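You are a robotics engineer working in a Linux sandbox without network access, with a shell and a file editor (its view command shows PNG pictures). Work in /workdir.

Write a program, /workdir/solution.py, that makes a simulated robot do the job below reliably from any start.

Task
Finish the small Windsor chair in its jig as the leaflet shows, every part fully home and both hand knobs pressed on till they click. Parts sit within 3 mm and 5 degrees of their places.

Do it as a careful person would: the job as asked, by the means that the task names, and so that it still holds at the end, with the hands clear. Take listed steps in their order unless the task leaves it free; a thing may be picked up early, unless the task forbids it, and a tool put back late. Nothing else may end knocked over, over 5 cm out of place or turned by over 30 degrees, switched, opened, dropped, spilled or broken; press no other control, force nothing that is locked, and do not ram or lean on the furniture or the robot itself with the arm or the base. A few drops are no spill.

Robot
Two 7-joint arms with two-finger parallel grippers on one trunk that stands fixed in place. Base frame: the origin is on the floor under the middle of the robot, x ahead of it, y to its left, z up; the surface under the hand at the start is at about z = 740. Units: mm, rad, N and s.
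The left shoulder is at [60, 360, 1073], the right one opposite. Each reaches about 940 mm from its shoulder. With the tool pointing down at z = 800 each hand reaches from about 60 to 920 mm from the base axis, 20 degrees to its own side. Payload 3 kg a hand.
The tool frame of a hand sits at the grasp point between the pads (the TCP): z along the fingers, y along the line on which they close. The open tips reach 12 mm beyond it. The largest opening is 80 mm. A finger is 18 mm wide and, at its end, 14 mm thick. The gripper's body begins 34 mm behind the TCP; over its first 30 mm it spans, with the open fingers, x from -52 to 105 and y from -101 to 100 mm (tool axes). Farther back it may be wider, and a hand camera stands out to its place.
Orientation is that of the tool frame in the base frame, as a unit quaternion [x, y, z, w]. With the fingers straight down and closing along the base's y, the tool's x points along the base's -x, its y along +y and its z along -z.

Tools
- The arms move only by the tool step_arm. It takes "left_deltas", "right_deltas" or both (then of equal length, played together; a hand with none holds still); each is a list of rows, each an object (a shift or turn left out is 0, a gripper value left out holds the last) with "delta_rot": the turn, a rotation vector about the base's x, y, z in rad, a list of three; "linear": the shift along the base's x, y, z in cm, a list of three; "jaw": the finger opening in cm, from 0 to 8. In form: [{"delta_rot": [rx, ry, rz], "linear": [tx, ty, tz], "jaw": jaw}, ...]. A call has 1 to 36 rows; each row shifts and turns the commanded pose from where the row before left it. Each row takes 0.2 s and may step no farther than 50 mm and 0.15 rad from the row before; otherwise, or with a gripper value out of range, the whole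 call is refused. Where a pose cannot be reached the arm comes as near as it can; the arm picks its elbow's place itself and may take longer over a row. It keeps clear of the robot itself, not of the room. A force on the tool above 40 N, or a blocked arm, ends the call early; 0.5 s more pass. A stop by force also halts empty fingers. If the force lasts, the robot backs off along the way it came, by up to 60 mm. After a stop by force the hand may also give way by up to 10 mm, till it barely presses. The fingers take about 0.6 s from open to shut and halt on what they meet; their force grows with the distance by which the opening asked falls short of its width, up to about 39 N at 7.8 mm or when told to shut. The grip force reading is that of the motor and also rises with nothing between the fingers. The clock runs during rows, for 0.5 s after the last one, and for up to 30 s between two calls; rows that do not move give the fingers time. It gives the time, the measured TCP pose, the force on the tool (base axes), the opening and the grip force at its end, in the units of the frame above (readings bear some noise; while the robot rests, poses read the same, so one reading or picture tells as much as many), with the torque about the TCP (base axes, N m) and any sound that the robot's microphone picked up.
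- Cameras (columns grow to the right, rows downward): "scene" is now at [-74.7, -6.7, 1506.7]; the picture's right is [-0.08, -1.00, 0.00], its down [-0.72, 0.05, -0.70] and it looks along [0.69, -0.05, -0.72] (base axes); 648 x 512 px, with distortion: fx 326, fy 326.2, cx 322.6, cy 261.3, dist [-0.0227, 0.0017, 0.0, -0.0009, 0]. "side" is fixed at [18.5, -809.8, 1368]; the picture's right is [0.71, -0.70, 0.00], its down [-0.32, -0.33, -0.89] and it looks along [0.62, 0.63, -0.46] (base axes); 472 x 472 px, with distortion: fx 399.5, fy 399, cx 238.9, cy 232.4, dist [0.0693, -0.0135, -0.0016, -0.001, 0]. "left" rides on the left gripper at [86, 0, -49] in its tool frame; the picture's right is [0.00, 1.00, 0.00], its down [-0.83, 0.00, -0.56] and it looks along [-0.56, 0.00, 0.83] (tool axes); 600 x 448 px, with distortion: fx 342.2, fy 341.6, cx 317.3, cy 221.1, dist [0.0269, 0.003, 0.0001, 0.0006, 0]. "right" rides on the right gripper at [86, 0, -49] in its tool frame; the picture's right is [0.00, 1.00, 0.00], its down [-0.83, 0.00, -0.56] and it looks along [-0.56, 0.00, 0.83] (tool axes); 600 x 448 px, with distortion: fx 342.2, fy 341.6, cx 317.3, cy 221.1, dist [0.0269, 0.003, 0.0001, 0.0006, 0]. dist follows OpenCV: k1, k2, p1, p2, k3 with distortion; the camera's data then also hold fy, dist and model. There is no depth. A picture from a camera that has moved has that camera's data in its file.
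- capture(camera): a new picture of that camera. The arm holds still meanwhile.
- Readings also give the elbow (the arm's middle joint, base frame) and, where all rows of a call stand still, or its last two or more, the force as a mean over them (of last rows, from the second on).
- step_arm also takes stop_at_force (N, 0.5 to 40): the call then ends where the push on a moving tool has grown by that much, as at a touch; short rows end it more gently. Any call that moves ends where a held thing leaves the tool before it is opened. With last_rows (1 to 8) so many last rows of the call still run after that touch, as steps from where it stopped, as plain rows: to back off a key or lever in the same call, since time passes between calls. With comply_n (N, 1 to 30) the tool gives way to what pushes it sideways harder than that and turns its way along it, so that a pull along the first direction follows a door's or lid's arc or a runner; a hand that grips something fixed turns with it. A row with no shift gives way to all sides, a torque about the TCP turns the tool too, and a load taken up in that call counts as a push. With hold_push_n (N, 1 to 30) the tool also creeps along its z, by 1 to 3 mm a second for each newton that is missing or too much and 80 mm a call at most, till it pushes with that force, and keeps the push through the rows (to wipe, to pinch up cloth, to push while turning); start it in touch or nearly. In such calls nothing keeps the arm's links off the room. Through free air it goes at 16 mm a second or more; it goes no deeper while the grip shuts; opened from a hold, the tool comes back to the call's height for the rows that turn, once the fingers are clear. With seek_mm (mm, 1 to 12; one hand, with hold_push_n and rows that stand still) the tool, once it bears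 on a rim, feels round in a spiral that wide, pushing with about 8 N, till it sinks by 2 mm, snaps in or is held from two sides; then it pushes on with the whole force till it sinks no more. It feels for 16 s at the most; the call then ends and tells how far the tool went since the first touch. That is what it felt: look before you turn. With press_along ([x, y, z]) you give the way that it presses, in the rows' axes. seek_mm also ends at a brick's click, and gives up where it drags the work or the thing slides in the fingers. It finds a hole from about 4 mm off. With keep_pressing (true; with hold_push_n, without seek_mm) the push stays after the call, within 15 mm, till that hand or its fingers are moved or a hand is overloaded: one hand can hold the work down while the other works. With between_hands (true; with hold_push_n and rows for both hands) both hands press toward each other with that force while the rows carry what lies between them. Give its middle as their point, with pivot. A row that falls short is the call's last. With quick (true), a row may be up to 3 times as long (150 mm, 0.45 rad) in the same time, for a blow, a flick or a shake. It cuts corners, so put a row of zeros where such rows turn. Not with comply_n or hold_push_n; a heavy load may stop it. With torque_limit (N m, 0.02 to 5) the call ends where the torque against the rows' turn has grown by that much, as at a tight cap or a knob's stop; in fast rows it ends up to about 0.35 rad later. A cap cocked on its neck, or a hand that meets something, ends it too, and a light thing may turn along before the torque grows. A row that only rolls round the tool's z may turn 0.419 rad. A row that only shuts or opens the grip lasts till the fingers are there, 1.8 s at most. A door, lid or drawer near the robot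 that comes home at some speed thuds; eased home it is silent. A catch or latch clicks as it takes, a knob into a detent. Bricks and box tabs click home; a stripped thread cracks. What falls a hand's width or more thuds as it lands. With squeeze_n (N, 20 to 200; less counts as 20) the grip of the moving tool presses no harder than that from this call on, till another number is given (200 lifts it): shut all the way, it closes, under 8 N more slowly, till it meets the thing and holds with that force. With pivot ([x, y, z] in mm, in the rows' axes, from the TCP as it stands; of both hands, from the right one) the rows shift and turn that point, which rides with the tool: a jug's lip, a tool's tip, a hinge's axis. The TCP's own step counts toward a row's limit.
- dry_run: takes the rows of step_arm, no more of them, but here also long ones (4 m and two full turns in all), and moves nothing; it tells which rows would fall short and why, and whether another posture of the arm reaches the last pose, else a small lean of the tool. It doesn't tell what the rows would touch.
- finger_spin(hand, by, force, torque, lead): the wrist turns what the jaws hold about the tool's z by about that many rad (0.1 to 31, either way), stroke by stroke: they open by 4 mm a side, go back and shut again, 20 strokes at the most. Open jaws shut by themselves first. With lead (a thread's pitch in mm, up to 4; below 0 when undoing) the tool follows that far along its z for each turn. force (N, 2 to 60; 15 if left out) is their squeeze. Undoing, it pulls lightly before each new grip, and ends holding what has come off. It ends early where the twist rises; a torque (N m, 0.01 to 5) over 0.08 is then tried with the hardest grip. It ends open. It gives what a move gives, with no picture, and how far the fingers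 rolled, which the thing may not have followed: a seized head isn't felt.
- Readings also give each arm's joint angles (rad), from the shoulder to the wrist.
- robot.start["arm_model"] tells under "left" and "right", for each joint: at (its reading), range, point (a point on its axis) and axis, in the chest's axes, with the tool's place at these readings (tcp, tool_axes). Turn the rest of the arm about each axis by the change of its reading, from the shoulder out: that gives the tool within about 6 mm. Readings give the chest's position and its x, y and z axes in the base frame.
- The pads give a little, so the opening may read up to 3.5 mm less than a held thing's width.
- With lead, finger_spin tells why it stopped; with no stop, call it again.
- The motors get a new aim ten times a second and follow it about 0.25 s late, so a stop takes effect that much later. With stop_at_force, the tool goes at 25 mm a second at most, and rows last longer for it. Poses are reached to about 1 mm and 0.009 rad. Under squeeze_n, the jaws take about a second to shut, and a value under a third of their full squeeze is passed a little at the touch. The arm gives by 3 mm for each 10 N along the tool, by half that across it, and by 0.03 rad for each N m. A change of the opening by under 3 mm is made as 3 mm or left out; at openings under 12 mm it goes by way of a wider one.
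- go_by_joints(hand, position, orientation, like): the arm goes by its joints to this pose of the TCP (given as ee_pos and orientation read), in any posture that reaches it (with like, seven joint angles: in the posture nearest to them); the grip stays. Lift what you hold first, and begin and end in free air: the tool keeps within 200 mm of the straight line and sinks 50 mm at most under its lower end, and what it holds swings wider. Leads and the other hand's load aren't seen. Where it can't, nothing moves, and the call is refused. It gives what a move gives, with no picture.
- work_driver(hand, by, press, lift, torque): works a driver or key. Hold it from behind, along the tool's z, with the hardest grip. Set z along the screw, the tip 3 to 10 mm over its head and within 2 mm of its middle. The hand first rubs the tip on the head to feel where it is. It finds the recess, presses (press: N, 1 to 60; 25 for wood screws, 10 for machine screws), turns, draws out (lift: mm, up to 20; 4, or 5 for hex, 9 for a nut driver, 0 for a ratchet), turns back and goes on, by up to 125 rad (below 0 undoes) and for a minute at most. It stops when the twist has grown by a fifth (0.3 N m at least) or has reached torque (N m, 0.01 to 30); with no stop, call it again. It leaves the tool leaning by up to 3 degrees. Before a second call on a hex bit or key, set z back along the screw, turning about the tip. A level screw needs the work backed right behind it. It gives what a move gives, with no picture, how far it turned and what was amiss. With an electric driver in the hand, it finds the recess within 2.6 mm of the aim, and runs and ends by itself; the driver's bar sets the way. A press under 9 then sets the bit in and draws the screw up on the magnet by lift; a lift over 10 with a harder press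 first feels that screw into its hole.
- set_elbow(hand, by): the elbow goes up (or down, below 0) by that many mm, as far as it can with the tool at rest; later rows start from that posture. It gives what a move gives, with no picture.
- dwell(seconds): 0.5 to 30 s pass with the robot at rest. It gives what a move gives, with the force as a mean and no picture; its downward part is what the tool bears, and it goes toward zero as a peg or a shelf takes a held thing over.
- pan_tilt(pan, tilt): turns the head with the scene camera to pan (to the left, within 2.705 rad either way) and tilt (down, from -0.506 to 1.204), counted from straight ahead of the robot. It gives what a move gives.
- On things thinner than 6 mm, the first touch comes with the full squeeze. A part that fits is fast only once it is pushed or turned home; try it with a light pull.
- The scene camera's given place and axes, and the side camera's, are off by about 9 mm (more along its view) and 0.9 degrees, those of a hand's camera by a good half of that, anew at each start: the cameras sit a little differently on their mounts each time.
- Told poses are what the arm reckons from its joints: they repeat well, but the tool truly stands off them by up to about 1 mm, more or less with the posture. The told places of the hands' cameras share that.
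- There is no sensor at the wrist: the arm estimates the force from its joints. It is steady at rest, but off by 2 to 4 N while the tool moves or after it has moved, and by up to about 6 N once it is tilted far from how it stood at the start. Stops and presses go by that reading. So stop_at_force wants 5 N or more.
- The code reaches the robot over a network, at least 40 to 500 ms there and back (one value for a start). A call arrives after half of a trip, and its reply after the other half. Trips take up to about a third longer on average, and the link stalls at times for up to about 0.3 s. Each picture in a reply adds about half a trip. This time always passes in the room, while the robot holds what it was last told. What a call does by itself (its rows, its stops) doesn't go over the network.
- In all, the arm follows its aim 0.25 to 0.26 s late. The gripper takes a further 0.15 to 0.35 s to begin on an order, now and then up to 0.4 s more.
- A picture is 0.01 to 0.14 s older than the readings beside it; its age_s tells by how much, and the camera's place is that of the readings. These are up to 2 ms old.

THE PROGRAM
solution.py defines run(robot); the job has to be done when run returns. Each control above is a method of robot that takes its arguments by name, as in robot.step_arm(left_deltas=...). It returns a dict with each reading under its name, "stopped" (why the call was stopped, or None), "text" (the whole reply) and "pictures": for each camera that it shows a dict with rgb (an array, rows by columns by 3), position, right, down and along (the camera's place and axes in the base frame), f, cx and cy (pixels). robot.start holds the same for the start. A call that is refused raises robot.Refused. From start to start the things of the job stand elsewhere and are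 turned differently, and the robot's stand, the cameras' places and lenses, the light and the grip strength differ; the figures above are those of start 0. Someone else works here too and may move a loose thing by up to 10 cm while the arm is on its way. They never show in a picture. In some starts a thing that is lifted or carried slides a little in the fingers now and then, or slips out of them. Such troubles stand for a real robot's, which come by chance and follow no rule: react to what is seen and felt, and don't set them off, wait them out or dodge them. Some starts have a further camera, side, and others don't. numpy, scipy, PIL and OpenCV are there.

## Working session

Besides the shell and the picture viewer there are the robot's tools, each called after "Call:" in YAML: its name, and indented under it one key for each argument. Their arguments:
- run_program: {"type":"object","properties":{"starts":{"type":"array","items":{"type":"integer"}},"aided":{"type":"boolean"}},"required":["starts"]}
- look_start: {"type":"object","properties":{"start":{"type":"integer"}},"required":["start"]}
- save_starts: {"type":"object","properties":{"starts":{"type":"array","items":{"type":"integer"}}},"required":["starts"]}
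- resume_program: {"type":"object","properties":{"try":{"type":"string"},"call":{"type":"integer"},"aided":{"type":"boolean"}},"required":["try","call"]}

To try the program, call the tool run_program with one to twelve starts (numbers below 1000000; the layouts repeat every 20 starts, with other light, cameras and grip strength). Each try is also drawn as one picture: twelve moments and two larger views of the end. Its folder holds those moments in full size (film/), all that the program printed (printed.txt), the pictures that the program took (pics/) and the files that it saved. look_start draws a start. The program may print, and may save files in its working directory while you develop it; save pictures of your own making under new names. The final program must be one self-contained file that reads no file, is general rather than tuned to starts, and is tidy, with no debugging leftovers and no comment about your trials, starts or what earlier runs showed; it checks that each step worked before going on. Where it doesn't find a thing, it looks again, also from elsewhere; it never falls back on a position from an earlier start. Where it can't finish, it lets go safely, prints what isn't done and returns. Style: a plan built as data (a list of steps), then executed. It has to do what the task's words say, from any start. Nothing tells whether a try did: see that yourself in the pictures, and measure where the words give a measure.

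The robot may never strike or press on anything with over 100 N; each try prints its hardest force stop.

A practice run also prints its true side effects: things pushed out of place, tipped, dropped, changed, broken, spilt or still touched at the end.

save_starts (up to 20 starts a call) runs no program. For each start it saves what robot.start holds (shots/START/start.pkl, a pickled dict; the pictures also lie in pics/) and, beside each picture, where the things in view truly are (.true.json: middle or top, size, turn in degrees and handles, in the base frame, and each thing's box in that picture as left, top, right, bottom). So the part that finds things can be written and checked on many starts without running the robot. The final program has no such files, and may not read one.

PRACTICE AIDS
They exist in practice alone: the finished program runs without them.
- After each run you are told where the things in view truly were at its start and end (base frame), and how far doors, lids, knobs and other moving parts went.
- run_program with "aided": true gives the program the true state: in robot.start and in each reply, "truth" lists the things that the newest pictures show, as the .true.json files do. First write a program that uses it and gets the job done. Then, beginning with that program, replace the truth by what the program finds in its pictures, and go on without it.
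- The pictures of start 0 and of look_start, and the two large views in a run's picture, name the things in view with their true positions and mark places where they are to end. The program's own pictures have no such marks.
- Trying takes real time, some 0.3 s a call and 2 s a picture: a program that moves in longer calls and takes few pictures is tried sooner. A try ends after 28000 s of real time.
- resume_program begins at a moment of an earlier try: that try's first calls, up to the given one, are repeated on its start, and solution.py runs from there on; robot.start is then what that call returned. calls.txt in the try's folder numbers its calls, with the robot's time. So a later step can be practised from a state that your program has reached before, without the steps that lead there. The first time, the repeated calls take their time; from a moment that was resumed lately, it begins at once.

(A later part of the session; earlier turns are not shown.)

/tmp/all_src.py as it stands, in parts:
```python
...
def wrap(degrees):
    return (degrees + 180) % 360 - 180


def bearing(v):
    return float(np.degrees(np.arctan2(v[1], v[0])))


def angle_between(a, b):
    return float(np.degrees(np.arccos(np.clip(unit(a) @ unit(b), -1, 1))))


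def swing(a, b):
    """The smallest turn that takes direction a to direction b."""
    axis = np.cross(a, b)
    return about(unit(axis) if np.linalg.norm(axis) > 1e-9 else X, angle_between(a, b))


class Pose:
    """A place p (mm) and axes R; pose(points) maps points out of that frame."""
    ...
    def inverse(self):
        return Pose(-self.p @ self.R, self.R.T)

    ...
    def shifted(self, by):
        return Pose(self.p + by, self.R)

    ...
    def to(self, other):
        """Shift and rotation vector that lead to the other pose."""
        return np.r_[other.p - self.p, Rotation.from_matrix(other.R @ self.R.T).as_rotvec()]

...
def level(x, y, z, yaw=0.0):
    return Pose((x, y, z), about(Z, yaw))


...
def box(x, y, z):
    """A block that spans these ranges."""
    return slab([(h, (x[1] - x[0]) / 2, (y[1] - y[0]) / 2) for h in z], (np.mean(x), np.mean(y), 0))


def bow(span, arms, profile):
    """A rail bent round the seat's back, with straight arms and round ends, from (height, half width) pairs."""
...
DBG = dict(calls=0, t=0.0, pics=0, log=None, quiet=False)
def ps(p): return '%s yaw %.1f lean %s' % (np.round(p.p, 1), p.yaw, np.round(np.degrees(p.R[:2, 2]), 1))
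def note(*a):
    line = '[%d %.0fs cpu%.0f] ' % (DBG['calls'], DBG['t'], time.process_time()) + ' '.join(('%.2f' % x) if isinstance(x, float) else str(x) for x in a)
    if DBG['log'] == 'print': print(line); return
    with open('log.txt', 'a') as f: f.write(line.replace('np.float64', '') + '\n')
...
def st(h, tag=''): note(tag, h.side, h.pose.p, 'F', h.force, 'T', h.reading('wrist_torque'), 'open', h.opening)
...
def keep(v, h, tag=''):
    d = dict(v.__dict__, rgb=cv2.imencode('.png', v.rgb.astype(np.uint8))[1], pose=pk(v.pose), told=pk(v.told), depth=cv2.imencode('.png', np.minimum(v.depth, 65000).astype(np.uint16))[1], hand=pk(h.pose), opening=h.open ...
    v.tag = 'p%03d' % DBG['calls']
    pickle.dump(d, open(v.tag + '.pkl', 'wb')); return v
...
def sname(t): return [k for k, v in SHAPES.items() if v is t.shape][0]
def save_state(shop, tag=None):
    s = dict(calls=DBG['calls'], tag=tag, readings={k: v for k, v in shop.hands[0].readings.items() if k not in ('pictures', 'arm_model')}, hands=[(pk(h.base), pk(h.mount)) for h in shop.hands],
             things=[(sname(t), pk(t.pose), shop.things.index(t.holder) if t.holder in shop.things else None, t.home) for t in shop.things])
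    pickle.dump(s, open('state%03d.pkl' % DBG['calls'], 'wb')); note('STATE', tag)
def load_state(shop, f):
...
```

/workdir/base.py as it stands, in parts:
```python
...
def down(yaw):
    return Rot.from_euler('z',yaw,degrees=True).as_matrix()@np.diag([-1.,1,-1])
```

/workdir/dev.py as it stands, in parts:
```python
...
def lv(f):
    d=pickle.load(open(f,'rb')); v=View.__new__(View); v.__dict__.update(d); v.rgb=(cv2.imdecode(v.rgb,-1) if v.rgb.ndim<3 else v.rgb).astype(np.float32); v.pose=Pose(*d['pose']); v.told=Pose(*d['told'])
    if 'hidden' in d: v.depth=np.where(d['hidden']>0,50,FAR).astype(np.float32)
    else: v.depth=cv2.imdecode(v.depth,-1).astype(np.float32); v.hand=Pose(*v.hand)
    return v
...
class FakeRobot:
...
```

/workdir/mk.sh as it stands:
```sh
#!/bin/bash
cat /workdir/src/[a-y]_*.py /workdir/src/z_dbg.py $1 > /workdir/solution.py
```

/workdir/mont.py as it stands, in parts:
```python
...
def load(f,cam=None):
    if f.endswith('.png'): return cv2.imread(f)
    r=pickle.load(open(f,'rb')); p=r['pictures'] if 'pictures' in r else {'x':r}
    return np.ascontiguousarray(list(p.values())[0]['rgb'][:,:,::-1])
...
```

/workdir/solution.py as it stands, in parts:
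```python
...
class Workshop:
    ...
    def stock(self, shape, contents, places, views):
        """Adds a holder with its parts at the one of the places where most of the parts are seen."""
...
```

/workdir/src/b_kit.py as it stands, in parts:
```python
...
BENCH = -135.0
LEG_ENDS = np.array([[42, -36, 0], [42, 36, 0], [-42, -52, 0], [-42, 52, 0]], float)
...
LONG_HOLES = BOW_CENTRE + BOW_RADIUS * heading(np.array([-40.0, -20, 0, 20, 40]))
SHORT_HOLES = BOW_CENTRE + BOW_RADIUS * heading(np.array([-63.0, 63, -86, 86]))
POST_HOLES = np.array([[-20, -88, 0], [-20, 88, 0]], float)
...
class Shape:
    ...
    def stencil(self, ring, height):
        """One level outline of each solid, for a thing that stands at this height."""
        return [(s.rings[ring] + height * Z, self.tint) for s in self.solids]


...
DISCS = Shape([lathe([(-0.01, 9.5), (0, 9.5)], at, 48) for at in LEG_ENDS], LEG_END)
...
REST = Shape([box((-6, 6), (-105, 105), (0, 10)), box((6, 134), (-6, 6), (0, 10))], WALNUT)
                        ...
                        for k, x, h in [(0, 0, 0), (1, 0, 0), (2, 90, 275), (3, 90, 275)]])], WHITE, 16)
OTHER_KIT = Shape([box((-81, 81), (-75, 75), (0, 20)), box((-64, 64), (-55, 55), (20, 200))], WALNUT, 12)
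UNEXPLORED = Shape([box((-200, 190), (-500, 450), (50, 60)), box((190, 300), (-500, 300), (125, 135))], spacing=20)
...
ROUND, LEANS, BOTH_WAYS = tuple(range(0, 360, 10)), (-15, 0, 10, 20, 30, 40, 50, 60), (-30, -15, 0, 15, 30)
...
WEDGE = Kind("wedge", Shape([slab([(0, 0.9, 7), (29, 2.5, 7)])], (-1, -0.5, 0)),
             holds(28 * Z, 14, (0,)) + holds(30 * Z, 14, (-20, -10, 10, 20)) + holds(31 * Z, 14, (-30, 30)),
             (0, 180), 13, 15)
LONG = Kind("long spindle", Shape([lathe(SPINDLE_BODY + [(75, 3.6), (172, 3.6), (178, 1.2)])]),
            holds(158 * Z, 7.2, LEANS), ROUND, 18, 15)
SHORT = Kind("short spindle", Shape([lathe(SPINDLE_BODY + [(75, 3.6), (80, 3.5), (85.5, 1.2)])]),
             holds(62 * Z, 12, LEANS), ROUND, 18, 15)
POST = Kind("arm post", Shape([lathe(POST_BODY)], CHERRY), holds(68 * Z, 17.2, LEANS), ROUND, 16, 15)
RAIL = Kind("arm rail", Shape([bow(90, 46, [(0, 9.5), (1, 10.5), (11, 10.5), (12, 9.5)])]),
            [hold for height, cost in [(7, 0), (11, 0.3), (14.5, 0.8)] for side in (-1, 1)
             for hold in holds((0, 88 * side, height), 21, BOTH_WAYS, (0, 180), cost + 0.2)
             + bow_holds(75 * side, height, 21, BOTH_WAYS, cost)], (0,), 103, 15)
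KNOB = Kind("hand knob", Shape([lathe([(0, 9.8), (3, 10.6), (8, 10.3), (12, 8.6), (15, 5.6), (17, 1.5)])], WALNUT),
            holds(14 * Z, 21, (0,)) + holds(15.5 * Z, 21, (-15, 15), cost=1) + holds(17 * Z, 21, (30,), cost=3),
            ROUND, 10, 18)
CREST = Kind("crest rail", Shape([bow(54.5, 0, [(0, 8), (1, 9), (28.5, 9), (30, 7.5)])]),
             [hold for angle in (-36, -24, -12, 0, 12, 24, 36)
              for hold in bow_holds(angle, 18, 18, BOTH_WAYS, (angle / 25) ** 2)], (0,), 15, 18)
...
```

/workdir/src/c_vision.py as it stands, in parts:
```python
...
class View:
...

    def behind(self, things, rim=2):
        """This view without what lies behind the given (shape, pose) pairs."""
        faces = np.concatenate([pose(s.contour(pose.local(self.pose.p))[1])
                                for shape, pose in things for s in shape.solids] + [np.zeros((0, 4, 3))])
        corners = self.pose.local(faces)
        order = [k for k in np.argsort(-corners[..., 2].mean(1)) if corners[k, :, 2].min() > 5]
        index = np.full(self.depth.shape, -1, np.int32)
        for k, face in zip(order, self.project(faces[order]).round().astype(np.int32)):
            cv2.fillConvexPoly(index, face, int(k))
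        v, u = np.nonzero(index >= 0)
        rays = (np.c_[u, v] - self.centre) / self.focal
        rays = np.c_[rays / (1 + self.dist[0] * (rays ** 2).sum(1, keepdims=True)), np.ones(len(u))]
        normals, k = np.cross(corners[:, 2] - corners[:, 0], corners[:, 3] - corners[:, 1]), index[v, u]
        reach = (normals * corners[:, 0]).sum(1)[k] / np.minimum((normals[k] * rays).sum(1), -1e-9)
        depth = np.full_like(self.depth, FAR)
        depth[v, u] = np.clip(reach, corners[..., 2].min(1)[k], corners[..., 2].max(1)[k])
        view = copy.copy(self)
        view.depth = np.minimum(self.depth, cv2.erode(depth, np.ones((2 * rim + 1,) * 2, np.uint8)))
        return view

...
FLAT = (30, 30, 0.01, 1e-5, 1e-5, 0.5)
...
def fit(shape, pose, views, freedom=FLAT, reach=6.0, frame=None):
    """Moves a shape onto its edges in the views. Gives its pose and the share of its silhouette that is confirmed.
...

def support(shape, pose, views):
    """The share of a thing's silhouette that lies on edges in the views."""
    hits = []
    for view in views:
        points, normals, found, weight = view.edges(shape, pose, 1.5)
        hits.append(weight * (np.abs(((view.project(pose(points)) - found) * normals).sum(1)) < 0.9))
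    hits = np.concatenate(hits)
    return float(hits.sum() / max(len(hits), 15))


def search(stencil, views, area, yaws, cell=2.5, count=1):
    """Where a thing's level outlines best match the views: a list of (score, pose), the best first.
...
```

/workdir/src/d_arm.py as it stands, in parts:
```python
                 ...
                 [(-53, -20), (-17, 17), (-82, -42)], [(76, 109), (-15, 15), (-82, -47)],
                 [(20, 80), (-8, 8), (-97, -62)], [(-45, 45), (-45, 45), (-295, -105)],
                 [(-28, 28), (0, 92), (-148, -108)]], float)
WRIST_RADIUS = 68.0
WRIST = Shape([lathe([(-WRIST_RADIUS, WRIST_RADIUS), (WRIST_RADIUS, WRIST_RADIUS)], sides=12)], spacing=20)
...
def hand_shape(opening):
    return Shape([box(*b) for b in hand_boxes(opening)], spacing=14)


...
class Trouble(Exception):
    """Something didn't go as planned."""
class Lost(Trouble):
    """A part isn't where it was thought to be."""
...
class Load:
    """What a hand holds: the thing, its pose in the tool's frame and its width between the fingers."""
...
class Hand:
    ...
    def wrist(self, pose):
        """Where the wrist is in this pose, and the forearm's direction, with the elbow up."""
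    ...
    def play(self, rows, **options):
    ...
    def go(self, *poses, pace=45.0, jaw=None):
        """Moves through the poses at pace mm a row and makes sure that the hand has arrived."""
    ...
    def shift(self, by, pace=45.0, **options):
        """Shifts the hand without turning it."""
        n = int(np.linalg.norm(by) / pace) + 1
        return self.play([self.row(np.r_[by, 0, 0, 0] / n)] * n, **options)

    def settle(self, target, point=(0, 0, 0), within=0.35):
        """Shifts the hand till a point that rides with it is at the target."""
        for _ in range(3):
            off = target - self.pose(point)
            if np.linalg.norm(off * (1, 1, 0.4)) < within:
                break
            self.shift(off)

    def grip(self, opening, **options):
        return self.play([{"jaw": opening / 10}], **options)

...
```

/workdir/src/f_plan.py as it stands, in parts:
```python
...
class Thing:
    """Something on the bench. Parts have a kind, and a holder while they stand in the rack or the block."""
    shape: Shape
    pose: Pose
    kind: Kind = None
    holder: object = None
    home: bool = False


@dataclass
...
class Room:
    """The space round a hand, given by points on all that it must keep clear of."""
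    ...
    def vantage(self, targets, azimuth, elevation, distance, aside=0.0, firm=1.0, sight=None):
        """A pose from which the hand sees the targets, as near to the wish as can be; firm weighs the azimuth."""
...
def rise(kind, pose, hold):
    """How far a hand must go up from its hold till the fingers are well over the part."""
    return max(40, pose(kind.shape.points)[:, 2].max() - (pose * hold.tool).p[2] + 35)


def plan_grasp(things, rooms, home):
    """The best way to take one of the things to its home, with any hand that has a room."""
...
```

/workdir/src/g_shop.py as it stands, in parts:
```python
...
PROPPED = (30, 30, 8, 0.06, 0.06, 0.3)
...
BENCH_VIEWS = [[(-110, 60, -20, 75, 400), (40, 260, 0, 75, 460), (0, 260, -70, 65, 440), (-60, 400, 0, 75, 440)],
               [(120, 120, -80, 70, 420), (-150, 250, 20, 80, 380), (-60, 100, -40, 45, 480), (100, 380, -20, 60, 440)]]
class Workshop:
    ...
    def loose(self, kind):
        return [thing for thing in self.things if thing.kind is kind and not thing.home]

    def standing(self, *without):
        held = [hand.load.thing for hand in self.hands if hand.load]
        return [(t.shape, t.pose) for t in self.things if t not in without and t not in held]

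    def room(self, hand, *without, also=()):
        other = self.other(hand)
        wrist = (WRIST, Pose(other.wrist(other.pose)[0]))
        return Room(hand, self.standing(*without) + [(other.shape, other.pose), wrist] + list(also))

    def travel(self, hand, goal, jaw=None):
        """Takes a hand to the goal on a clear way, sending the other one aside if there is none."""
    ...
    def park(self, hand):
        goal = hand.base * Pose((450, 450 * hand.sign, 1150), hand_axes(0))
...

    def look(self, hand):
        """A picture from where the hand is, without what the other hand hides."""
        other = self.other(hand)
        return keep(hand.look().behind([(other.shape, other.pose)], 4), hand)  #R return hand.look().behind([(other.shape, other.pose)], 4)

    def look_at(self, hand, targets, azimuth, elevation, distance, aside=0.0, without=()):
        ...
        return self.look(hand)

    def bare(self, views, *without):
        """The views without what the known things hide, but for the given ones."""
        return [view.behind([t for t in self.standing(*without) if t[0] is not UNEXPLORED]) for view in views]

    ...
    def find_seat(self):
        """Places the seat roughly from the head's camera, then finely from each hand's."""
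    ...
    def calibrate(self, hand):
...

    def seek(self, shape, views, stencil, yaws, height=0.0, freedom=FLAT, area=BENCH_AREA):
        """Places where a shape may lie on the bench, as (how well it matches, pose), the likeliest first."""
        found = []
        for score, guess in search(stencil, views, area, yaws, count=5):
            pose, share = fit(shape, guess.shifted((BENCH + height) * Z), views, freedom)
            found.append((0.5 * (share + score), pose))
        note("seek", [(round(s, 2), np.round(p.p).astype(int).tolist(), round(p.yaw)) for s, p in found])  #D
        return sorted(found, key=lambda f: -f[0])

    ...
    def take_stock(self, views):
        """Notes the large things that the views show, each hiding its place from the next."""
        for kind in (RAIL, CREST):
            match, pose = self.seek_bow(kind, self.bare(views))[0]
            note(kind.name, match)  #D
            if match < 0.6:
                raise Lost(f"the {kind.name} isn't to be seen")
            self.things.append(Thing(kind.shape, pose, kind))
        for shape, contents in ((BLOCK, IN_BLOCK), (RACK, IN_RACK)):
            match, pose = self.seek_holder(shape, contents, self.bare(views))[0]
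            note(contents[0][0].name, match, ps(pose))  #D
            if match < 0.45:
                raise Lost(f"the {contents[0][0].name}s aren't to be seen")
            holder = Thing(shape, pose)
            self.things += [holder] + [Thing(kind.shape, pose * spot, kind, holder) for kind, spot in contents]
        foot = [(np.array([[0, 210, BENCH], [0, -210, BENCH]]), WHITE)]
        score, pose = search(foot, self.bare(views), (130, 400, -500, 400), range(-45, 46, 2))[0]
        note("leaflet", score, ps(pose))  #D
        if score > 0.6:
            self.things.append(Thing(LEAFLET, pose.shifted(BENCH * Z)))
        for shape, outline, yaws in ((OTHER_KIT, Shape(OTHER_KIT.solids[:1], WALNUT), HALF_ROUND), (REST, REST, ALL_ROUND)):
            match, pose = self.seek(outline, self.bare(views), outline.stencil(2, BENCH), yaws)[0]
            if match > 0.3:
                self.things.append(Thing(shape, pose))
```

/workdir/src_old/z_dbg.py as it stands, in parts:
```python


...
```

View /workdir/v/a.png

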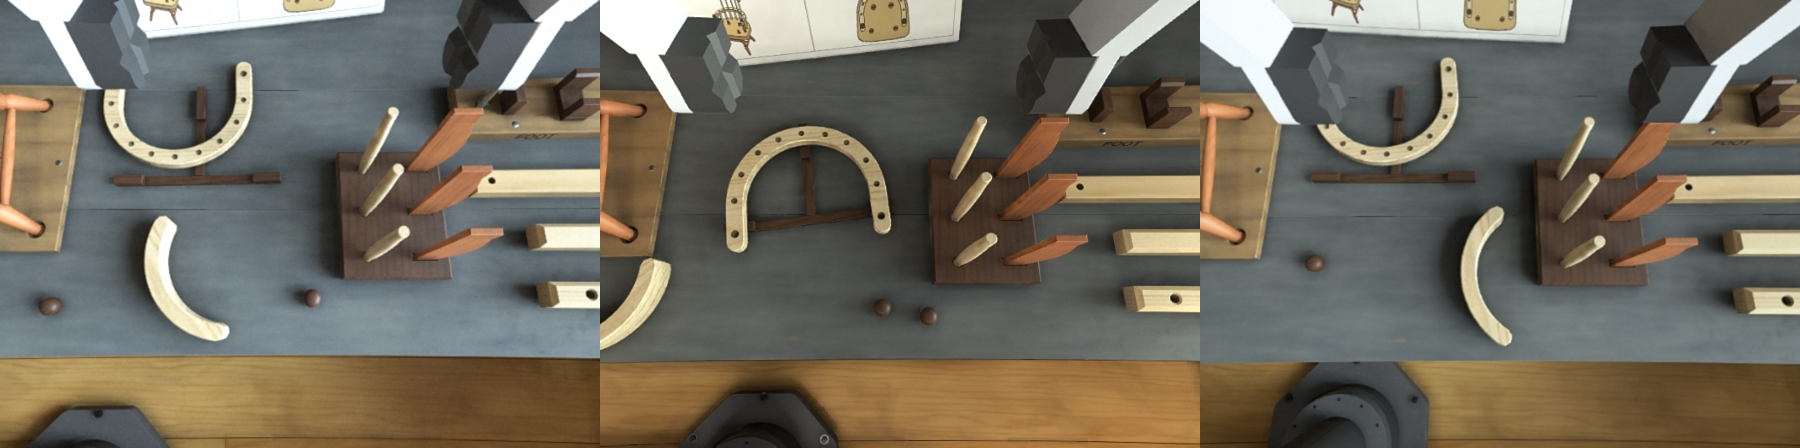

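```bash
cd /workdir && python - <<'E'
b=open('src/b_kit.py').read()
b=b.replace("box((-81, 81), (-75, 75), (0, 20)), box((-64, 64), (-55, 55), (20, 200))","box((-80, 80), (-62, 62), (0, 20)), box((-62, 62), (-42, 42), (20, 190))").replace("bow(54.5,","bow(53.8,")
open('src/b_kit.py','w').write(b)
d=open('src/d_arm.py').read()
d=d.replace('''[(-45, 45), (-45, 45), (-295, -105)],
                 [(-28''','''[(-45, 45), (-26, 26), (-295, -105)],
                 [(-36, 36), (-36, 36), (-295, -105)], [(-26, 26), (-45, 45), (-295, -105)],
                 [(-28''')
open('src/d_arm.py','w').write(d)
c=open('src/c_vision.py').read()
c=c.replace('''    def behind(self, things, rim=2):
        """This view without what lies behind the given (shape, pose) pairs."""''','''    def behind(self, things, rim=2, ahead=0.0):
        """This view without what lies behind the given (shape, pose) pairs, or up to so far ahead of them."""''')
c=c.replace("corners[..., 2].max(1)[k])\n","corners[..., 2].max(1)[k]) - ahead\n")
c=c.replace('''def support(''','''def best_fit(shape, guesses, views, freedom, reach=5.0):
    return max((fit(shape, guess, views, freedom, reach) for guess in guesses), key=lambda f: f[1])


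def support(''')
open('src/c_vision.py','w').write(c)
s=open('src/g_shop.py').read()
s=s.replace('''    def bare(self, views, *without):''','''    def bare(self, views, *without, ahead=0.0):''').replace("is not UNEXPLORED]) for view in views]","is not UNEXPLORED], ahead=ahead) for view in views]")
s=s.replace("self.bare(views))[0]\n            note(kind","self.bare(views, ahead=30))[0]\n            note(kind").replace("contents, self.bare(views))","contents, self.bare(views, ahead=30))").replace("search(foot, self.bare(views)","search(foot, self.bare(views, ahead=30)").replace("self.seek(outline, self.bare(views),","self.seek(outline, self.bare(views, ahead=30),")
s=s.replace('''        note("seek", [(round(s, 2), np.round(p.p).astype(int).tolist(), round(p.yaw)) for s, p in found])  #D
        return sorted(found, key=lambda f: -f[0])''','''        found.sort(key=lambda f: -f[0])
        note("seek", [(round(s, 2), np.round(p.p).astype(int).tolist(), round(p.yaw)) for s, p in found[:3]])  #D
        return found''')
s=s.replace("keep(hand.look().behind([(other.shape, other.pose)], 4), hand)  #R","keep(hand.look().behind([(other.shape, other.pose)], 4), hand)  #R")
s+='''        for match, pose in self.seek(KNOB.shape, self.bare(views, ahead=30), KNOB.shape.stencil(3, BENCH), [0]):
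            if match > 0.6 and all(np.linalg.norm(pose.p - knob.pose.p) > 15 for knob in self.loose(KNOB)):
                self.things.append(Thing(KNOB.shape, level(*pose.p), KNOB))
        if len(self.loose(KNOB)) < 2:
            raise Lost("the hand knobs aren't both to be seen")

    def survey(self):
        """Looks over the bench from both hands, and notes the parts and all else that stands there."""
        self.find_seat()
        known, views = self.things[:2], []
        for attempt, wishes in enumerate(BENCH_VIEWS):
            for hand in self.hands:
                if attempt == 0:
                    self.calibrate(hand)
                views += [self.look_at(hand, (x, y * hand.sign, BENCH), azimuth * hand.sign, *rest, without=known)
                          for x, y, azimuth, *rest in wishes]
                self.park(hand)
            self.things = list(known)
            try:
                return self.take_stock(views)
            except Lost as missing:
                self.things, trouble = known + [Thing(UNEXPLORED, Pose())], missing
        raise trouble

    def inspect(self, hand, things):
        """Measures things that stand together from close by, from two sides."""
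        points = np.concatenate([thing.pose(thing.shape.points) for thing in things])
        middle, size = (points.min(0) + points.max(0)) / 2, np.ptp(points, axis=0).max()
        ahead = bearing(middle - hand.shoulder)
        targets = middle + 0.3 * size * np.array([X, -X, Y, -Y])
        views = [self.look_at(hand, targets, ahead + aside * hand.sign, 55, 150 + 0.55 * size, without=things)
                 for aside in (35, -35)]
        shares = []
        for thing in things:
            pose, share = fit(thing.shape, thing.pose, self.bare(views, thing), PROPPED if thing.kind is RAIL else FLAT, 5)
            note("inspect", thing.kind.name, share, ps(pose), pose.p - thing.pose.p, [v.tag for v in views])  #D
            shares.append(share)
            if share > 0.5:
                thing.pose, thing.measured = pose, True
        return min(shares) > 0.5
'''
open('src/g_shop.py','w').write(s)
p=open('src/f_plan.py').read()
p=p.replace("    home: bool = False\n","    home: bool = False\n    measured: bool = False\n")
open('src/f_plan.py','w').write(p)
E
cat > src/h_job.py <<'E'


# ---------------------------------------------------------------- the job

HOVER = 20.0


@dataclass
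class Step:
    name: str
    kind: Kind
    home: Pose


def steps(kind, places, height):
    return [Step(f"{kind.name} {k + 1} of {len(places)}", kind, Pose(place + height * Z)) for k, place in enumerate(places)]


PLAN = (steps(WEDGE, LEG_ENDS, -13) + steps(LONG, LONG_HOLES, -18) + steps(SHORT, SHORT_HOLES, -18)
        + steps(POST, POST_HOLES, -16) + steps(RAIL, [0 * Z], 57) + steps(KNOB, POST_HOLES, 69)
        + steps(CREST, [0 * Z], 145))


class Joiner(Workshop):
    """Takes the parts one by one and sets them in."""

    def plan(self, step):
        things = self.loose(step.kind)
        rooms = {(hand, thing): Room(hand, self.standing(thing)) for hand in self.hands for thing in things}
        return plan_grasp(things, rooms, step.home)

    def choose(self, step):
        """Picks the part and the grasp for a step, once that part has been seen from close by."""
        while True:
            grasp = self.plan(step)
            thing = grasp.thing
            if thing.measured:
                return grasp
            group = [t for t in self.things if t.holder is thing.holder and not t.home] if thing.holder else [thing]
            self.inspect(grasp.hand, group)
            if not thing.measured:
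                raise Lost(f"the {thing.kind.name} isn't where it was")

    def post_watcher(self, grasp):
        """Puts the other hand where it sees the part, over its place, from the side."""
        hand, watcher, kind = grasp.hand, self.other(grasp.hand), grasp.thing.kind
        hover = grasp.goal.shifted((kind.stroke + HOVER) * Z)
        tool = grasp.goal * grasp.hold.tool
        working = [(shape, pose.shifted(height * Z)) for height in np.linspace(0, kind.stroke + 70, 4)
                   for shape, pose in [(hand_shape(45), tool), (WRIST, Pose(hand.wrist(tool)[0]))]]
        points = hover(kind.shape.points)
        middle, extent = points.mean(0), np.ptp(points, axis=0)
        targets = [middle + share * extent * Z for share in (-0.45, -0.2, 0.1)]
        sight = Room(watcher, self.standing(grasp.thing) + [(hand_shape(round(grasp.hold.width)), hover * grasp.hold.tool)])
        facing = bearing(middle - watcher.shoulder) - 45 * watcher.sign
        azimuth = min((hand.azimuth(tool) + aside for aside in (90, -90)), key=lambda a: abs(wrap(a - facing)))
        pose = self.room(watcher, also=working).vantage(targets, azimuth, 22, 290, sight=sight)
        if np.linalg.norm(watcher.pose.to(pose) * (1, 1, 1, 200, 200, 200)) > 5:
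            self.travel(watcher, pose, jaw=80)

    def take(self, grasp):
        hand, thing, hold = grasp.hand, grasp.thing, grasp.hold
        up = rise(thing.kind, grasp.start, hold) * Z
        self.travel(hand, (grasp.start * hold.tool).shifted(up), jaw=hold.width + 14)
        self.post_watcher(grasp)
        view = self.look(hand)
        seen, share = fit(thing.shape, grasp.start, self.bare([view], thing), (3, 3, 1, 0.003, 0.003, 0.01), 8)
        off = seen.p - grasp.start.p
        note("before grip", share, off, view.tag)  #D
        if share < 0.45 or np.linalg.norm(off) > 5:
            raise Lost(f"the {thing.kind.name} isn't where it was")
        across = hand.pose.R[:, 1]
        start = grasp.start.shifted(across * (off @ across))
        tool = start * hold.tool
        top = start(thing.shape.points)[:, 2].max() - tool.p[2] + 18
        hand.shift(tool.p + top * Z - hand.pose.p)
        hand.settle(tool.p + top * Z, within=0.6)
        if hand.shift(tool.p - hand.pose.p, 5, stop_at_force=8)["stopped"] and hand.pose.p[2] > tool.p[2] + 3:
            hand.shift(up)
            raise Lost(f"the fingers met something on their way to the {thing.kind.name}")
        hand.grip(0)
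        st(hand, "gripped")  #D
        if not hold.width - 4 < hand.opening < hold.width + 2:
            hand.grip(hold.width + 14)
            hand.shift(up)
            raise Lost(f"the fingers missed the {thing.kind.name}")
        pose = hand.pose.inverse() * start
        hand.load = Load(thing, pose.shifted(-Y * pose(hold.tool.p)[1]), hand.opening)
        thing.holder = None
        hand.shift(40 * Z, 10)
        st(hand, "lifted")  #D

    def anchored(self, view):
        """The view with its camera set right by the leg ends, where it shows them."""
        seat, share = fit(DISCS, Pose(), [view.behind([(t.shape, t.pose) for t in self.things if t.home])],
                          (1, 1, 0.01, 1e-5, 1e-5, 1e-5), 3, Pose(0 * Z, view.pose.R))
        note("  anchor", share, seat.p, view.tag)  #D
        if share > 0.6 and np.linalg.norm(seat.p) < 2.5:
            view = copy.copy(view)
            view.pose = seat.inverse() * view.pose
        return view

    def watch(self, hand, thing):
        """Pictures of a thing on or over the chair from both hands."""
        views = [self.look(h) for h in (hand, self.other(hand))]
        held = [(thing.shape, hand.pose * hand.load.pose)] if hand.load else []
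        corrected = [self.anchored(view.behind(held, 4)) for view in views]
        for view, other in zip(views, corrected):
            view.pose = other.pose
        return self.bare(views, thing)

    def sight_load(self, hand):
        """Measures how the part sits in the fingers, where it may have slid down."""
        thing = hand.load.thing
        views, expected = self.watch(hand, thing), hand.pose * hand.load.pose
        spin = 1e-5 if thing.kind.spins is ROUND else 0.03
        pose, share = best_fit(thing.shape, [expected.shifted(-drop * Z) for drop in (0, 4, 8, 12, 17, 22)], views,
                               (4, 4, 4, 0.05, 0.05, spin))
        note("in hand", share, ps(pose), "moved", expected.to(pose) * (1, 1, 1, 57, 57, 57), [support(thing.shape, pose, [v]) for v in views])  #D
        if share > 0.45:
            hand.load.pose = hand.pose.inverse() * pose

    def line_up(self, hand, hover):
        """Brings the held part exactly over its place."""
        for _ in range(3):
            self.sight_load(hand)
            pose = hand.pose * hand.load.pose
            if hand.load.thing.kind.spins is ROUND:
                hover = Pose(hover.p, swing(pose.R[:, 2], Z) @ pose.R)
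            off = pose.to(hover)
            if np.linalg.norm(off[3:]) > 0.008:
                hand.go(hover * hand.load.pose.inverse(), pace=15)
            hand.settle(hover.p, hand.load.pose.p)
            if np.linalg.norm(off[:2]) < 3 and np.linalg.norm(off[3:]) < 0.04:
                return

    def press_in(self, hand, goal):
        """Lowers the held part into its place and pushes it home; tells whether it went in."""
        kind = hand.load.thing.kind

        def proud():
            return (hand.pose * hand.load.pose).p[2] - goal.p[2]

        hand.shift(-(proud() + 4) * Z, 3, stop_at_force=7)
        note("lowered", proud(), hand.force)  #D
        if proud() > kind.stroke - 4:
            return False
        hand.play([{}] * 6, hold_push_n=kind.push, press_along=[0, 0, -1])
        note("pushed", proud(), hand.force, hand.opening)  #D
        return True

    def put(self, grasp):
        hand, thing, kind = grasp.hand, grasp.thing, grasp.thing.kind
        hover = grasp.goal.shifted((kind.stroke + HOVER) * Z)
        self.travel(hand, hover * hand.load.pose.inverse())
        for _ in range(3):
            self.line_up(hand, hover)
            if self.press_in(hand, grasp.goal):
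                break
            hand.shift(HOVER * Z, 10)
        else:
            raise Trouble(f"the {kind.name} won't go in")
        width, hand.load = hand.load.width, None
        thing.pose = grasp.goal
        hand.grip(width + 10)
        hand.shift(rise(kind, grasp.goal, grasp.hold) * Z, 20)
        views = self.watch(hand, thing)
        pose, share = best_fit(thing.shape, [grasp.goal.shifted(h * Z) for h in (0, 4, 8)], views, (3, 3, 4, 0.03, 0.03, 0.01))
        note("set", share, ps(pose), "off", pose.p - grasp.goal.p)  #D
        thing.home = True

    def do(self, step):
        grasp = self.choose(step)
        tool = grasp.hold.tool  #D
        note("==", step.name, grasp.hand.side, "cost", grasp.cost, "tilt", round(angle_between(tool.R[:, 2], -Z)), tool.p, "az",  #D
             round(grasp.hand.azimuth(grasp.start * tool)), round(grasp.hand.azimuth(grasp.goal * tool)))  #D
        self.take(grasp)
        self.put(grasp)
E
cat > x6.py <<'E'
import traceback
def run(robot):
    shop=Joiner(robot)
    try:
        shop.survey(); save_state(shop,0)
        for k,step in enumerate(PLAN):
            shop.do(step); save_state(shop,k+1)
    except Exception as e:
        print('TROUBLE',step.name,e); note('TROUBLE',traceback.format_exc()[-600:])
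E
cat > t.py <<'E'
from dev import *
for s in map(int,sys.argv[2:]):
    d=f'runs/{sys.argv[1]}_start{s}'; f=sorted(glob.glob(d+'/state*'))[0]; sh=Joiner(FakeRobot()); S=load_state(sh,f); sh.things=sh.things[:2]
    vs=[lv(f'{d}/{t}.pkl') for t in S['tag']]
    DBG['log']=None; sh.take_stock(vs); save_state(sh,S['tag']); os.rename(glob.glob('state*.pkl')[0],f'{d}/stock.pkl')
    print('==',s,[(sname(t),np.round(t.pose.p[:2]).astype(int).tolist(),round(t.pose.yaw)) for t in sh.things if t.shape in (OTHER_KIT,REST)],len(sh.things))
    t0=time.time(); o=[]
    for step in PLAN:
        try:
            g=sh.plan(step); T=g.hold.tool
            o.append('%s%s %.1f t%d %d>%d'%(step.name[0],g.hand.side[0].upper(),g.cost,round(angle_between(T.R[:,2],-Z)),g.hand.azimuth(g.start*T),g.hand.azimuth(g.goal*T)))
            th=g.thing
        except Trouble as e: o.append(step.name+' NONE'); th=sh.loose(step.kind)[0]
        th.pose=step.home; th.home=True
    print(' | '.join(o),'%.0fs'%(time.time()-t0))
E
python t.py 011 2 4 7
```

```text
== 2 [('OTHER_KIT', [-54, -525], 0), ('REST', [38, -319], 2)] 26
wL 2.9 t10 -12>0 | wL 2.8 t10 -12>0 | wL 2.8 t10 -12>0 | wL 2.8 t10 -12>0 | lL 0.5 t10 -58>-40 | lL 0.8 t10 -18>-80 | lL 0.5 t10 -18>-59 | lL 0.3 t10 -18>-40 | lL 0.3 t10 -18>-30 | sL 2.2 t40 -78>39 | sL 2.3 t40 -118>-40 | sL 1.0 t20 -88>-19 | sL 1.2 t10 -138>-30 | aL 0.4 t0 -18>-40 | aL 0.3 t0 -58>-30 | aR 3.2 t0 2>0 | hR 0.9 t0 0>0 | hR 2.5 t15 -19>0 | cL 2.6 t15 25>-102 13s
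== 4 [('OTHER_KIT', [-54, -524], 0), ('REST', [-5, -284], 1)] 26
wR 3.4 t10 -11>0 | wR 3.4 t10 -11>0 | wR 3.4 t10 -11>0 | wL 2.8 t10 -11>0 | lR 1.2 t30 31>10 | lR 3.5 t30 31>-80 | lL 3.0 t50 -8>-59 | lL 1.3 t40 11>-50 | lL 0.8 t30 -8>-30 | sR 3.2 t40 81>40 | sL 1.6 t40 -88>-40 | sR 3.0 t20 51>10 | sL 0.3 t10 1>-30 | aR 0.9 t10 41>10 | aL 0.3 t0 -18>-40 | aR 4.1 t0 2>180 | hR 0.8 t0 10>0 | hR 1.2 t0 -19>0 | cR 2.9 t15 41>-78 10s
== 7 [('OTHER_KIT', [-53, -525], 0), ('REST', [-52, -312], 7)] 26
wL 2.8 t10 -19>0 | wL 2.8 t10 -19>0 | wL 2.9 t10 -19>0 | wL 2.8 t10 -19>0 | lL 0.5 t10 -45>-30 | lL 0.7 t10 -5>-80 | lL 0.5 t10 -5>-59 | lL 0.4 t10 -5>-40 | lL 0.3 t10 -5>-20 | sL 2.0 t40 -65>40 | sL 2.2 t40 -105>-40 | sL 0.8 t0 -35>-10 | sL 0.3 t10 14>-19 | aL 0.4 t0 -5>-40 | aL 0.3 t0 34>-19 | aL 4.5 t0 7>0 | hR 1.2 t0 -10>0 | hR 2.8 t15 10>0 | cL 5.0 t15 -89>53 9s
```

```bash
cd /workdir && sed -i 's/holds(28 \* Z, 14, (0,)) + holds(30 \* Z, 14, (-20, -10, 10, 20))/holds(29 * Z, 14, (0,)) + holds(30 * Z, 14, (-20, -10, 10, 20), cost=0.3)/; s/holds(31 \* Z, 14, (-30, 30))/holds(31 * Z, 14, (-30, 30), cost=0.6)/' src/b_kit.py && ./mk.sh x6.py && python -c "import solution"; rm -f log.txt
```

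```text
(no output)
```

Call:
run_program:
  starts: [2,4,7,9]

```text
start 2: the program ran to its end; ended at 488 s after 350 calls; force stops 0; side effects: wc short is still touched; picture: runs/012_start2/film.png
truly, at the start (base frame, mm): long spindle middle [618.0, 315.0, 835.0], turned -78.0 degrees; long spindle middle [627.0, 271.0, 835.0], turned -78.0 degrees; long spindle middle [636.0, 227.0, 835.0], turned -78.0 degrees; long spindle middle [645.0, 183.0, 835.0], turned -78.0 degrees; long spindle middle [654.0, 139.0, 835.0], turned -78.0 degrees; short spindle middle [569.0, 282.0, 789.0], turned -78.0 degrees; short spindle middle [578.0, 238.0, 789.0], turned -78.0 degrees; short spindle middle [587.0, 194.0, 789.0], turned -78.0 degrees; short spindle middle [596.0, 150.0, 789.0], turned -78.0 degrees; arm post middle [519.0, 249.0, 793.0], turned -78.0 degrees; arm post middle [538.0, 161.0, 793.0], turned -78.0 degrees; bent arm rail middle [645.0, -367.0, 758.0], turned -88.0 degrees; curved crest rail middle [462.0, -278.0, 755.0], turned 37.0 degrees; walnut leg wedge middle [424.0, 174.0, 759.0], turned -103.0 degrees; walnut leg wedge middle [416.0, 135.0, 759.0], turned -103.0 degrees; walnut leg wedge middle [407.0, 96.0, 759.0], turned -103.0 degrees
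truly, at the end (base frame, mm): long spindle middle [660.0, -80.0, 946.0], turned -135.0 degrees; long spindle middle [666.0, -50.0, 946.0], turned -116.0 degrees; long spindle middle [660.0, -20.0, 946.0], turned -95.0 degrees; long spindle middle [645.0, 7.0, 946.0], turned -93.0 degrees; long spindle middle [645.0, -106.0, 946.0], turned -64.0 degrees; short spindle middle [618.0, -128.0, 900.0], turned 39.0 degrees; short spindle middle [617.0, 29.0, 900.0], turned -6.0 degrees; short spindle middle [584.0, -138.0, 900.0], turned -6.0 degrees; short spindle middle [583.0, 38.0, 931.0], turned 30.0 degrees; arm post middle [519.0, 249.0, 793.0], turned -78.0 degrees; arm post middle [537.0, 161.0, 793.0], turned -78.0 degrees; bent arm rail middle [645.0, -367.0, 758.0], turned -88.0 degrees; curved crest rail middle [462.0, -278.0, 755.0], turned 37.0 degrees; walnut leg wedge middle [603.0, -14.0, 878.0], turned -90.0 degrees; walnut leg wedge middle [519.0, 2.0, 878.0], turned -90.0 degrees; walnut leg wedge middle [520.0, -102.0, 878.0], turned -90.0 degrees
TROUBLE short spindle 4 of 4 the short spindle won't go in

start 4: the program ran to its end; ended at 188 s after 115 calls; force stops 0; side effects: wc wedge is still touched; picture: runs/012_start4/film.png
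truly, at the start (base frame, mm): long spindle middle [750.0, 253.0, 835.0], turned -88.0 degrees; long spindle middle [751.0, 208.0, 835.0], turned -88.0 degrees; long spindle middle [753.0, 163.0, 835.0], turned -88.0 degrees; long spindle middle [754.0, 118.0, 835.0], turned -88.0 degrees; long spindle middle [755.0, 73.0, 835.0], turned -88.0 degrees; short spindle middle [696.0, 229.0, 789.0], turned -88.0 degrees; short spindle middle [697.0, 184.0, 789.0], turned -88.0 degrees; short spindle middle [698.0, 139.0, 789.0], turned -88.0 degrees; short spindle middle [700.0, 94.0, 789.0], turned -88.0 degrees; arm post middle [641.0, 205.0, 793.0], turned -88.0 degrees; arm post middle [644.0, 115.0, 793.0], turned -88.0 degrees; bent arm rail middle [749.0, -403.0, 749.0], turned 92.0 degrees; curved crest rail middle [522.0, -421.0, 755.0], turned 30.0 degrees; walnut leg wedge middle [539.0, 115.0, 759.0], turned -102.0 degrees; walnut leg wedge middle [531.0, 76.0, 759.0], turned -102.0 degrees; walnut leg wedge middle [523.0, 37.0, 759.0], turned -102.0 degrees
truly, at the end (base frame, mm): long spindle middle [750.0, 253.0, 835.0], turned -88.0 degrees; long spindle middle [751.0, 208.0, 835.0], turned -88.0 degrees; long spindle middle [753.0, 163.0, 835.0], turned -88.0 degrees; long spindle middle [754.0, 118.0, 835.0], turned -88.0 degrees; long spindle middle [755.0, 73.0, 835.0], turned -88.0 degrees; short spindle middle [696.0, 229.0, 789.0], turned -88.0 degrees; short spindle middle [697.0, 184.0, 789.0], turned -88.0 degrees; short spindle middle [698.0, 139.0, 789.0], turned -88.0 degrees; short spindle middle [700.0, 94.0, 789.0], turned -88.0 degrees; arm post middle [641.0, 205.0, 793.0], turned -88.0 degrees; arm post middle [644.0, 115.0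, 793.0], turned -88.0 degrees; bent arm rail middle [749.0, -403.0, 749.0], turned 92.0 degrees; curved crest rail middle [522.0, -421.0, 755.0], turned 30.0 degrees; walnut leg wedge middle [701.0, -114.0, 910.0], turned -90.0 degrees; walnut leg wedge middle [531.0, 77.0, 759.0], turned -102.0 degrees; walnut leg wedge middle [523.0, 38.0, 759.0], turned -102.0 degrees
TROUBLE wedge 2 of 4 the wedge won't go in

start 7: the program ran to its end; ended at 625 s after 366 calls; force stops 0; side effects: wc stump is still touched; picture: runs/012_start7/film.png
truly, at the start (base frame, mm): long spindle middle [715.0, 430.0, 835.0], turned -66.0 degrees; long spindle middle [734.0, 389.0, 835.0], turned -66.0 degrees; long spindle middle [752.0, 348.0, 835.0], turned -66.0 degrees; long spindle middle [771.0, 307.0, 835.0], turned -66.0 degrees; long spindle middle [789.0, 266.0, 835.0], turned -66.0 degrees; short spindle middle [674.0, 387.0, 789.0], turned -66.0 degrees; short spindle middle [693.0, 346.0, 789.0], turned -66.0 degrees; short spindle middle [712.0, 305.0, 789.0], turned -66.0 degrees; short spindle middle [730.0, 264.0, 789.0], turned -66.0 degrees; arm post middle [634.0, 344.0, 793.0], turned -66.0 degrees; arm post middle [671.0, 262.0, 793.0], turned -66.0 degrees; bent arm rail middle [604.0, -256.0, 758.0], turned -83.0 degrees; curved crest rail middle [441.0, -39.0, 755.0], turned 127.0 degrees; walnut leg wedge middle [499.0, 359.0, 759.0], turned -109.0 degrees; walnut leg wedge middle [486.0, 322.0, 759.0], turned -109.0 degrees; walnut leg wedge middle [473.0, 284.0, 759.0], turned -109.0 degrees
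truly, at the end (base frame, mm): long spindle middle [695.0, -6.0, 946.0], turned -86.0 degrees; long spindle middle [711.0, 20.0, 946.0], turned -135.0 degrees; long spindle middle [716.0, 50.0, 946.0], turned -116.0 degrees; long spindle middle [711.0, 80.0, 946.0], turned -96.0 degrees; long spindle middle [695.0, 107.0, 946.0], turned -76.0 degrees; short spindle middle [668.0, -28.0, 900.0], turned 35.0 degrees; short spindle middle [668.0, 129.0, 900.0], turned 0.0 degrees; short spindle middle [634.0, 138.0, 900.0], turned -110.0 degrees; short spindle middle [634.0, -38.0, 900.0], turned -40.0 degrees; arm post middle [592.0, -38.0, 941.0], turned -98.0 degrees; arm post middle [671.0, 262.0, 793.0], turned -66.0 degrees; bent arm rail middle [604.0, -256.0, 758.0], turned -83.0 degrees; curved crest rail middle [441.0, -39.0, 755.0], turned 127.0 degrees; walnut leg wedge middle [570.0, 102.0, 878.0], turned -89.0 degrees; walnut leg wedge middle [570.0, -2.0, 878.0], turned -90.0 degrees; walnut leg wedge middle [654.0, 86.0, 878.0], turned -90.0 degrees
TROUBLE arm post 1 of 2 the arm post won't go in

start 9: the program ran to its end; ended at 513 s after 351 calls; force stops 0; side effects: wc short is still touched; picture: runs/012_start9/film.png
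truly, at the start (base frame, mm): long spindle middle [640.0, 347.0, 835.0], turned -88.0 degrees; long spindle middle [641.0, 302.0, 835.0], turned -88.0 degrees; long spindle middle [643.0, 257.0, 835.0], turned -88.0 degrees; long spindle middle [644.0, 212.0, 835.0], turned -88.0 degrees; long spindle middle [645.0, 167.0, 835.0], turned -88.0 degrees; short spindle middle [586.0, 323.0, 789.0], turned -88.0 degrees; short spindle middle [587.0, 278.0, 789.0], turned -88.0 degrees; short spindle middle [588.0, 233.0, 789.0], turned -88.0 degrees; short spindle middle [589.0, 188.0, 789.0], turned -88.0 degrees; arm post middle [531.0, 299.0, 793.0], turned -88.0 degrees; arm post middle [534.0, 209.0, 793.0], turned -88.0 degrees; bent arm rail middle [646.0, -298.0, 758.0], turned -86.0 degrees; curved crest rail middle [484.0, -372.0, 755.0], turned -93.0 degrees; walnut leg wedge middle [449.0, 308.0, 759.0], turned -106.0 degrees; walnut leg wedge middle [438.0, 269.0, 759.0], turned -106.0 degrees; walnut leg wedge middle [427.0, 231.0, 759.0], turned -106.0 degrees
truly, at the end (base frame, mm): long spindle middle [644.0, 6.0, 946.0], turned -114.0 degrees; long spindle middle [660.0, -20.0, 946.0], turned -160.0 degrees; long spindle middle [665.0, -50.0, 946.0], turned 180.0 degrees; long spindle middle [659.0, -80.0, 946.0], turned 166.0 degrees; long spindle middle [644.0, -107.0, 946.0], turned -163.0 degrees; short spindle middle [617.0, -129.0, 900.0], turned 33.0 degrees; short spindle middle [617.0, 28.0, 900.0], turned -5.0 degrees; short spindle middle [588.0, 233.0, 789.0], turned -88.0 degrees; short spindle middle [584.0, -138.0, 937.0], turned -42.0 degrees; arm post middle [531.0, 299.0, 793.0], turned -88.0 degrees; arm post middle [534.0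, 209.0, 793.0], turned -88.0 degrees; bent arm rail middle [646.0, -298.0, 758.0], turned -86.0 degrees; curved crest rail middle [484.0, -372.0, 755.0], turned -93.0 degrees; walnut leg wedge middle [603.0, -14.0, 877.0], turned -90.0 degrees; walnut leg wedge middle [519.0, 2.0, 878.0], turned -90.0 degrees; walnut leg wedge middle [519.0, -102.0, 878.0], turned -90.0 degrees
TROUBLE short spindle 3 of 4 the short spindle won't go in
```

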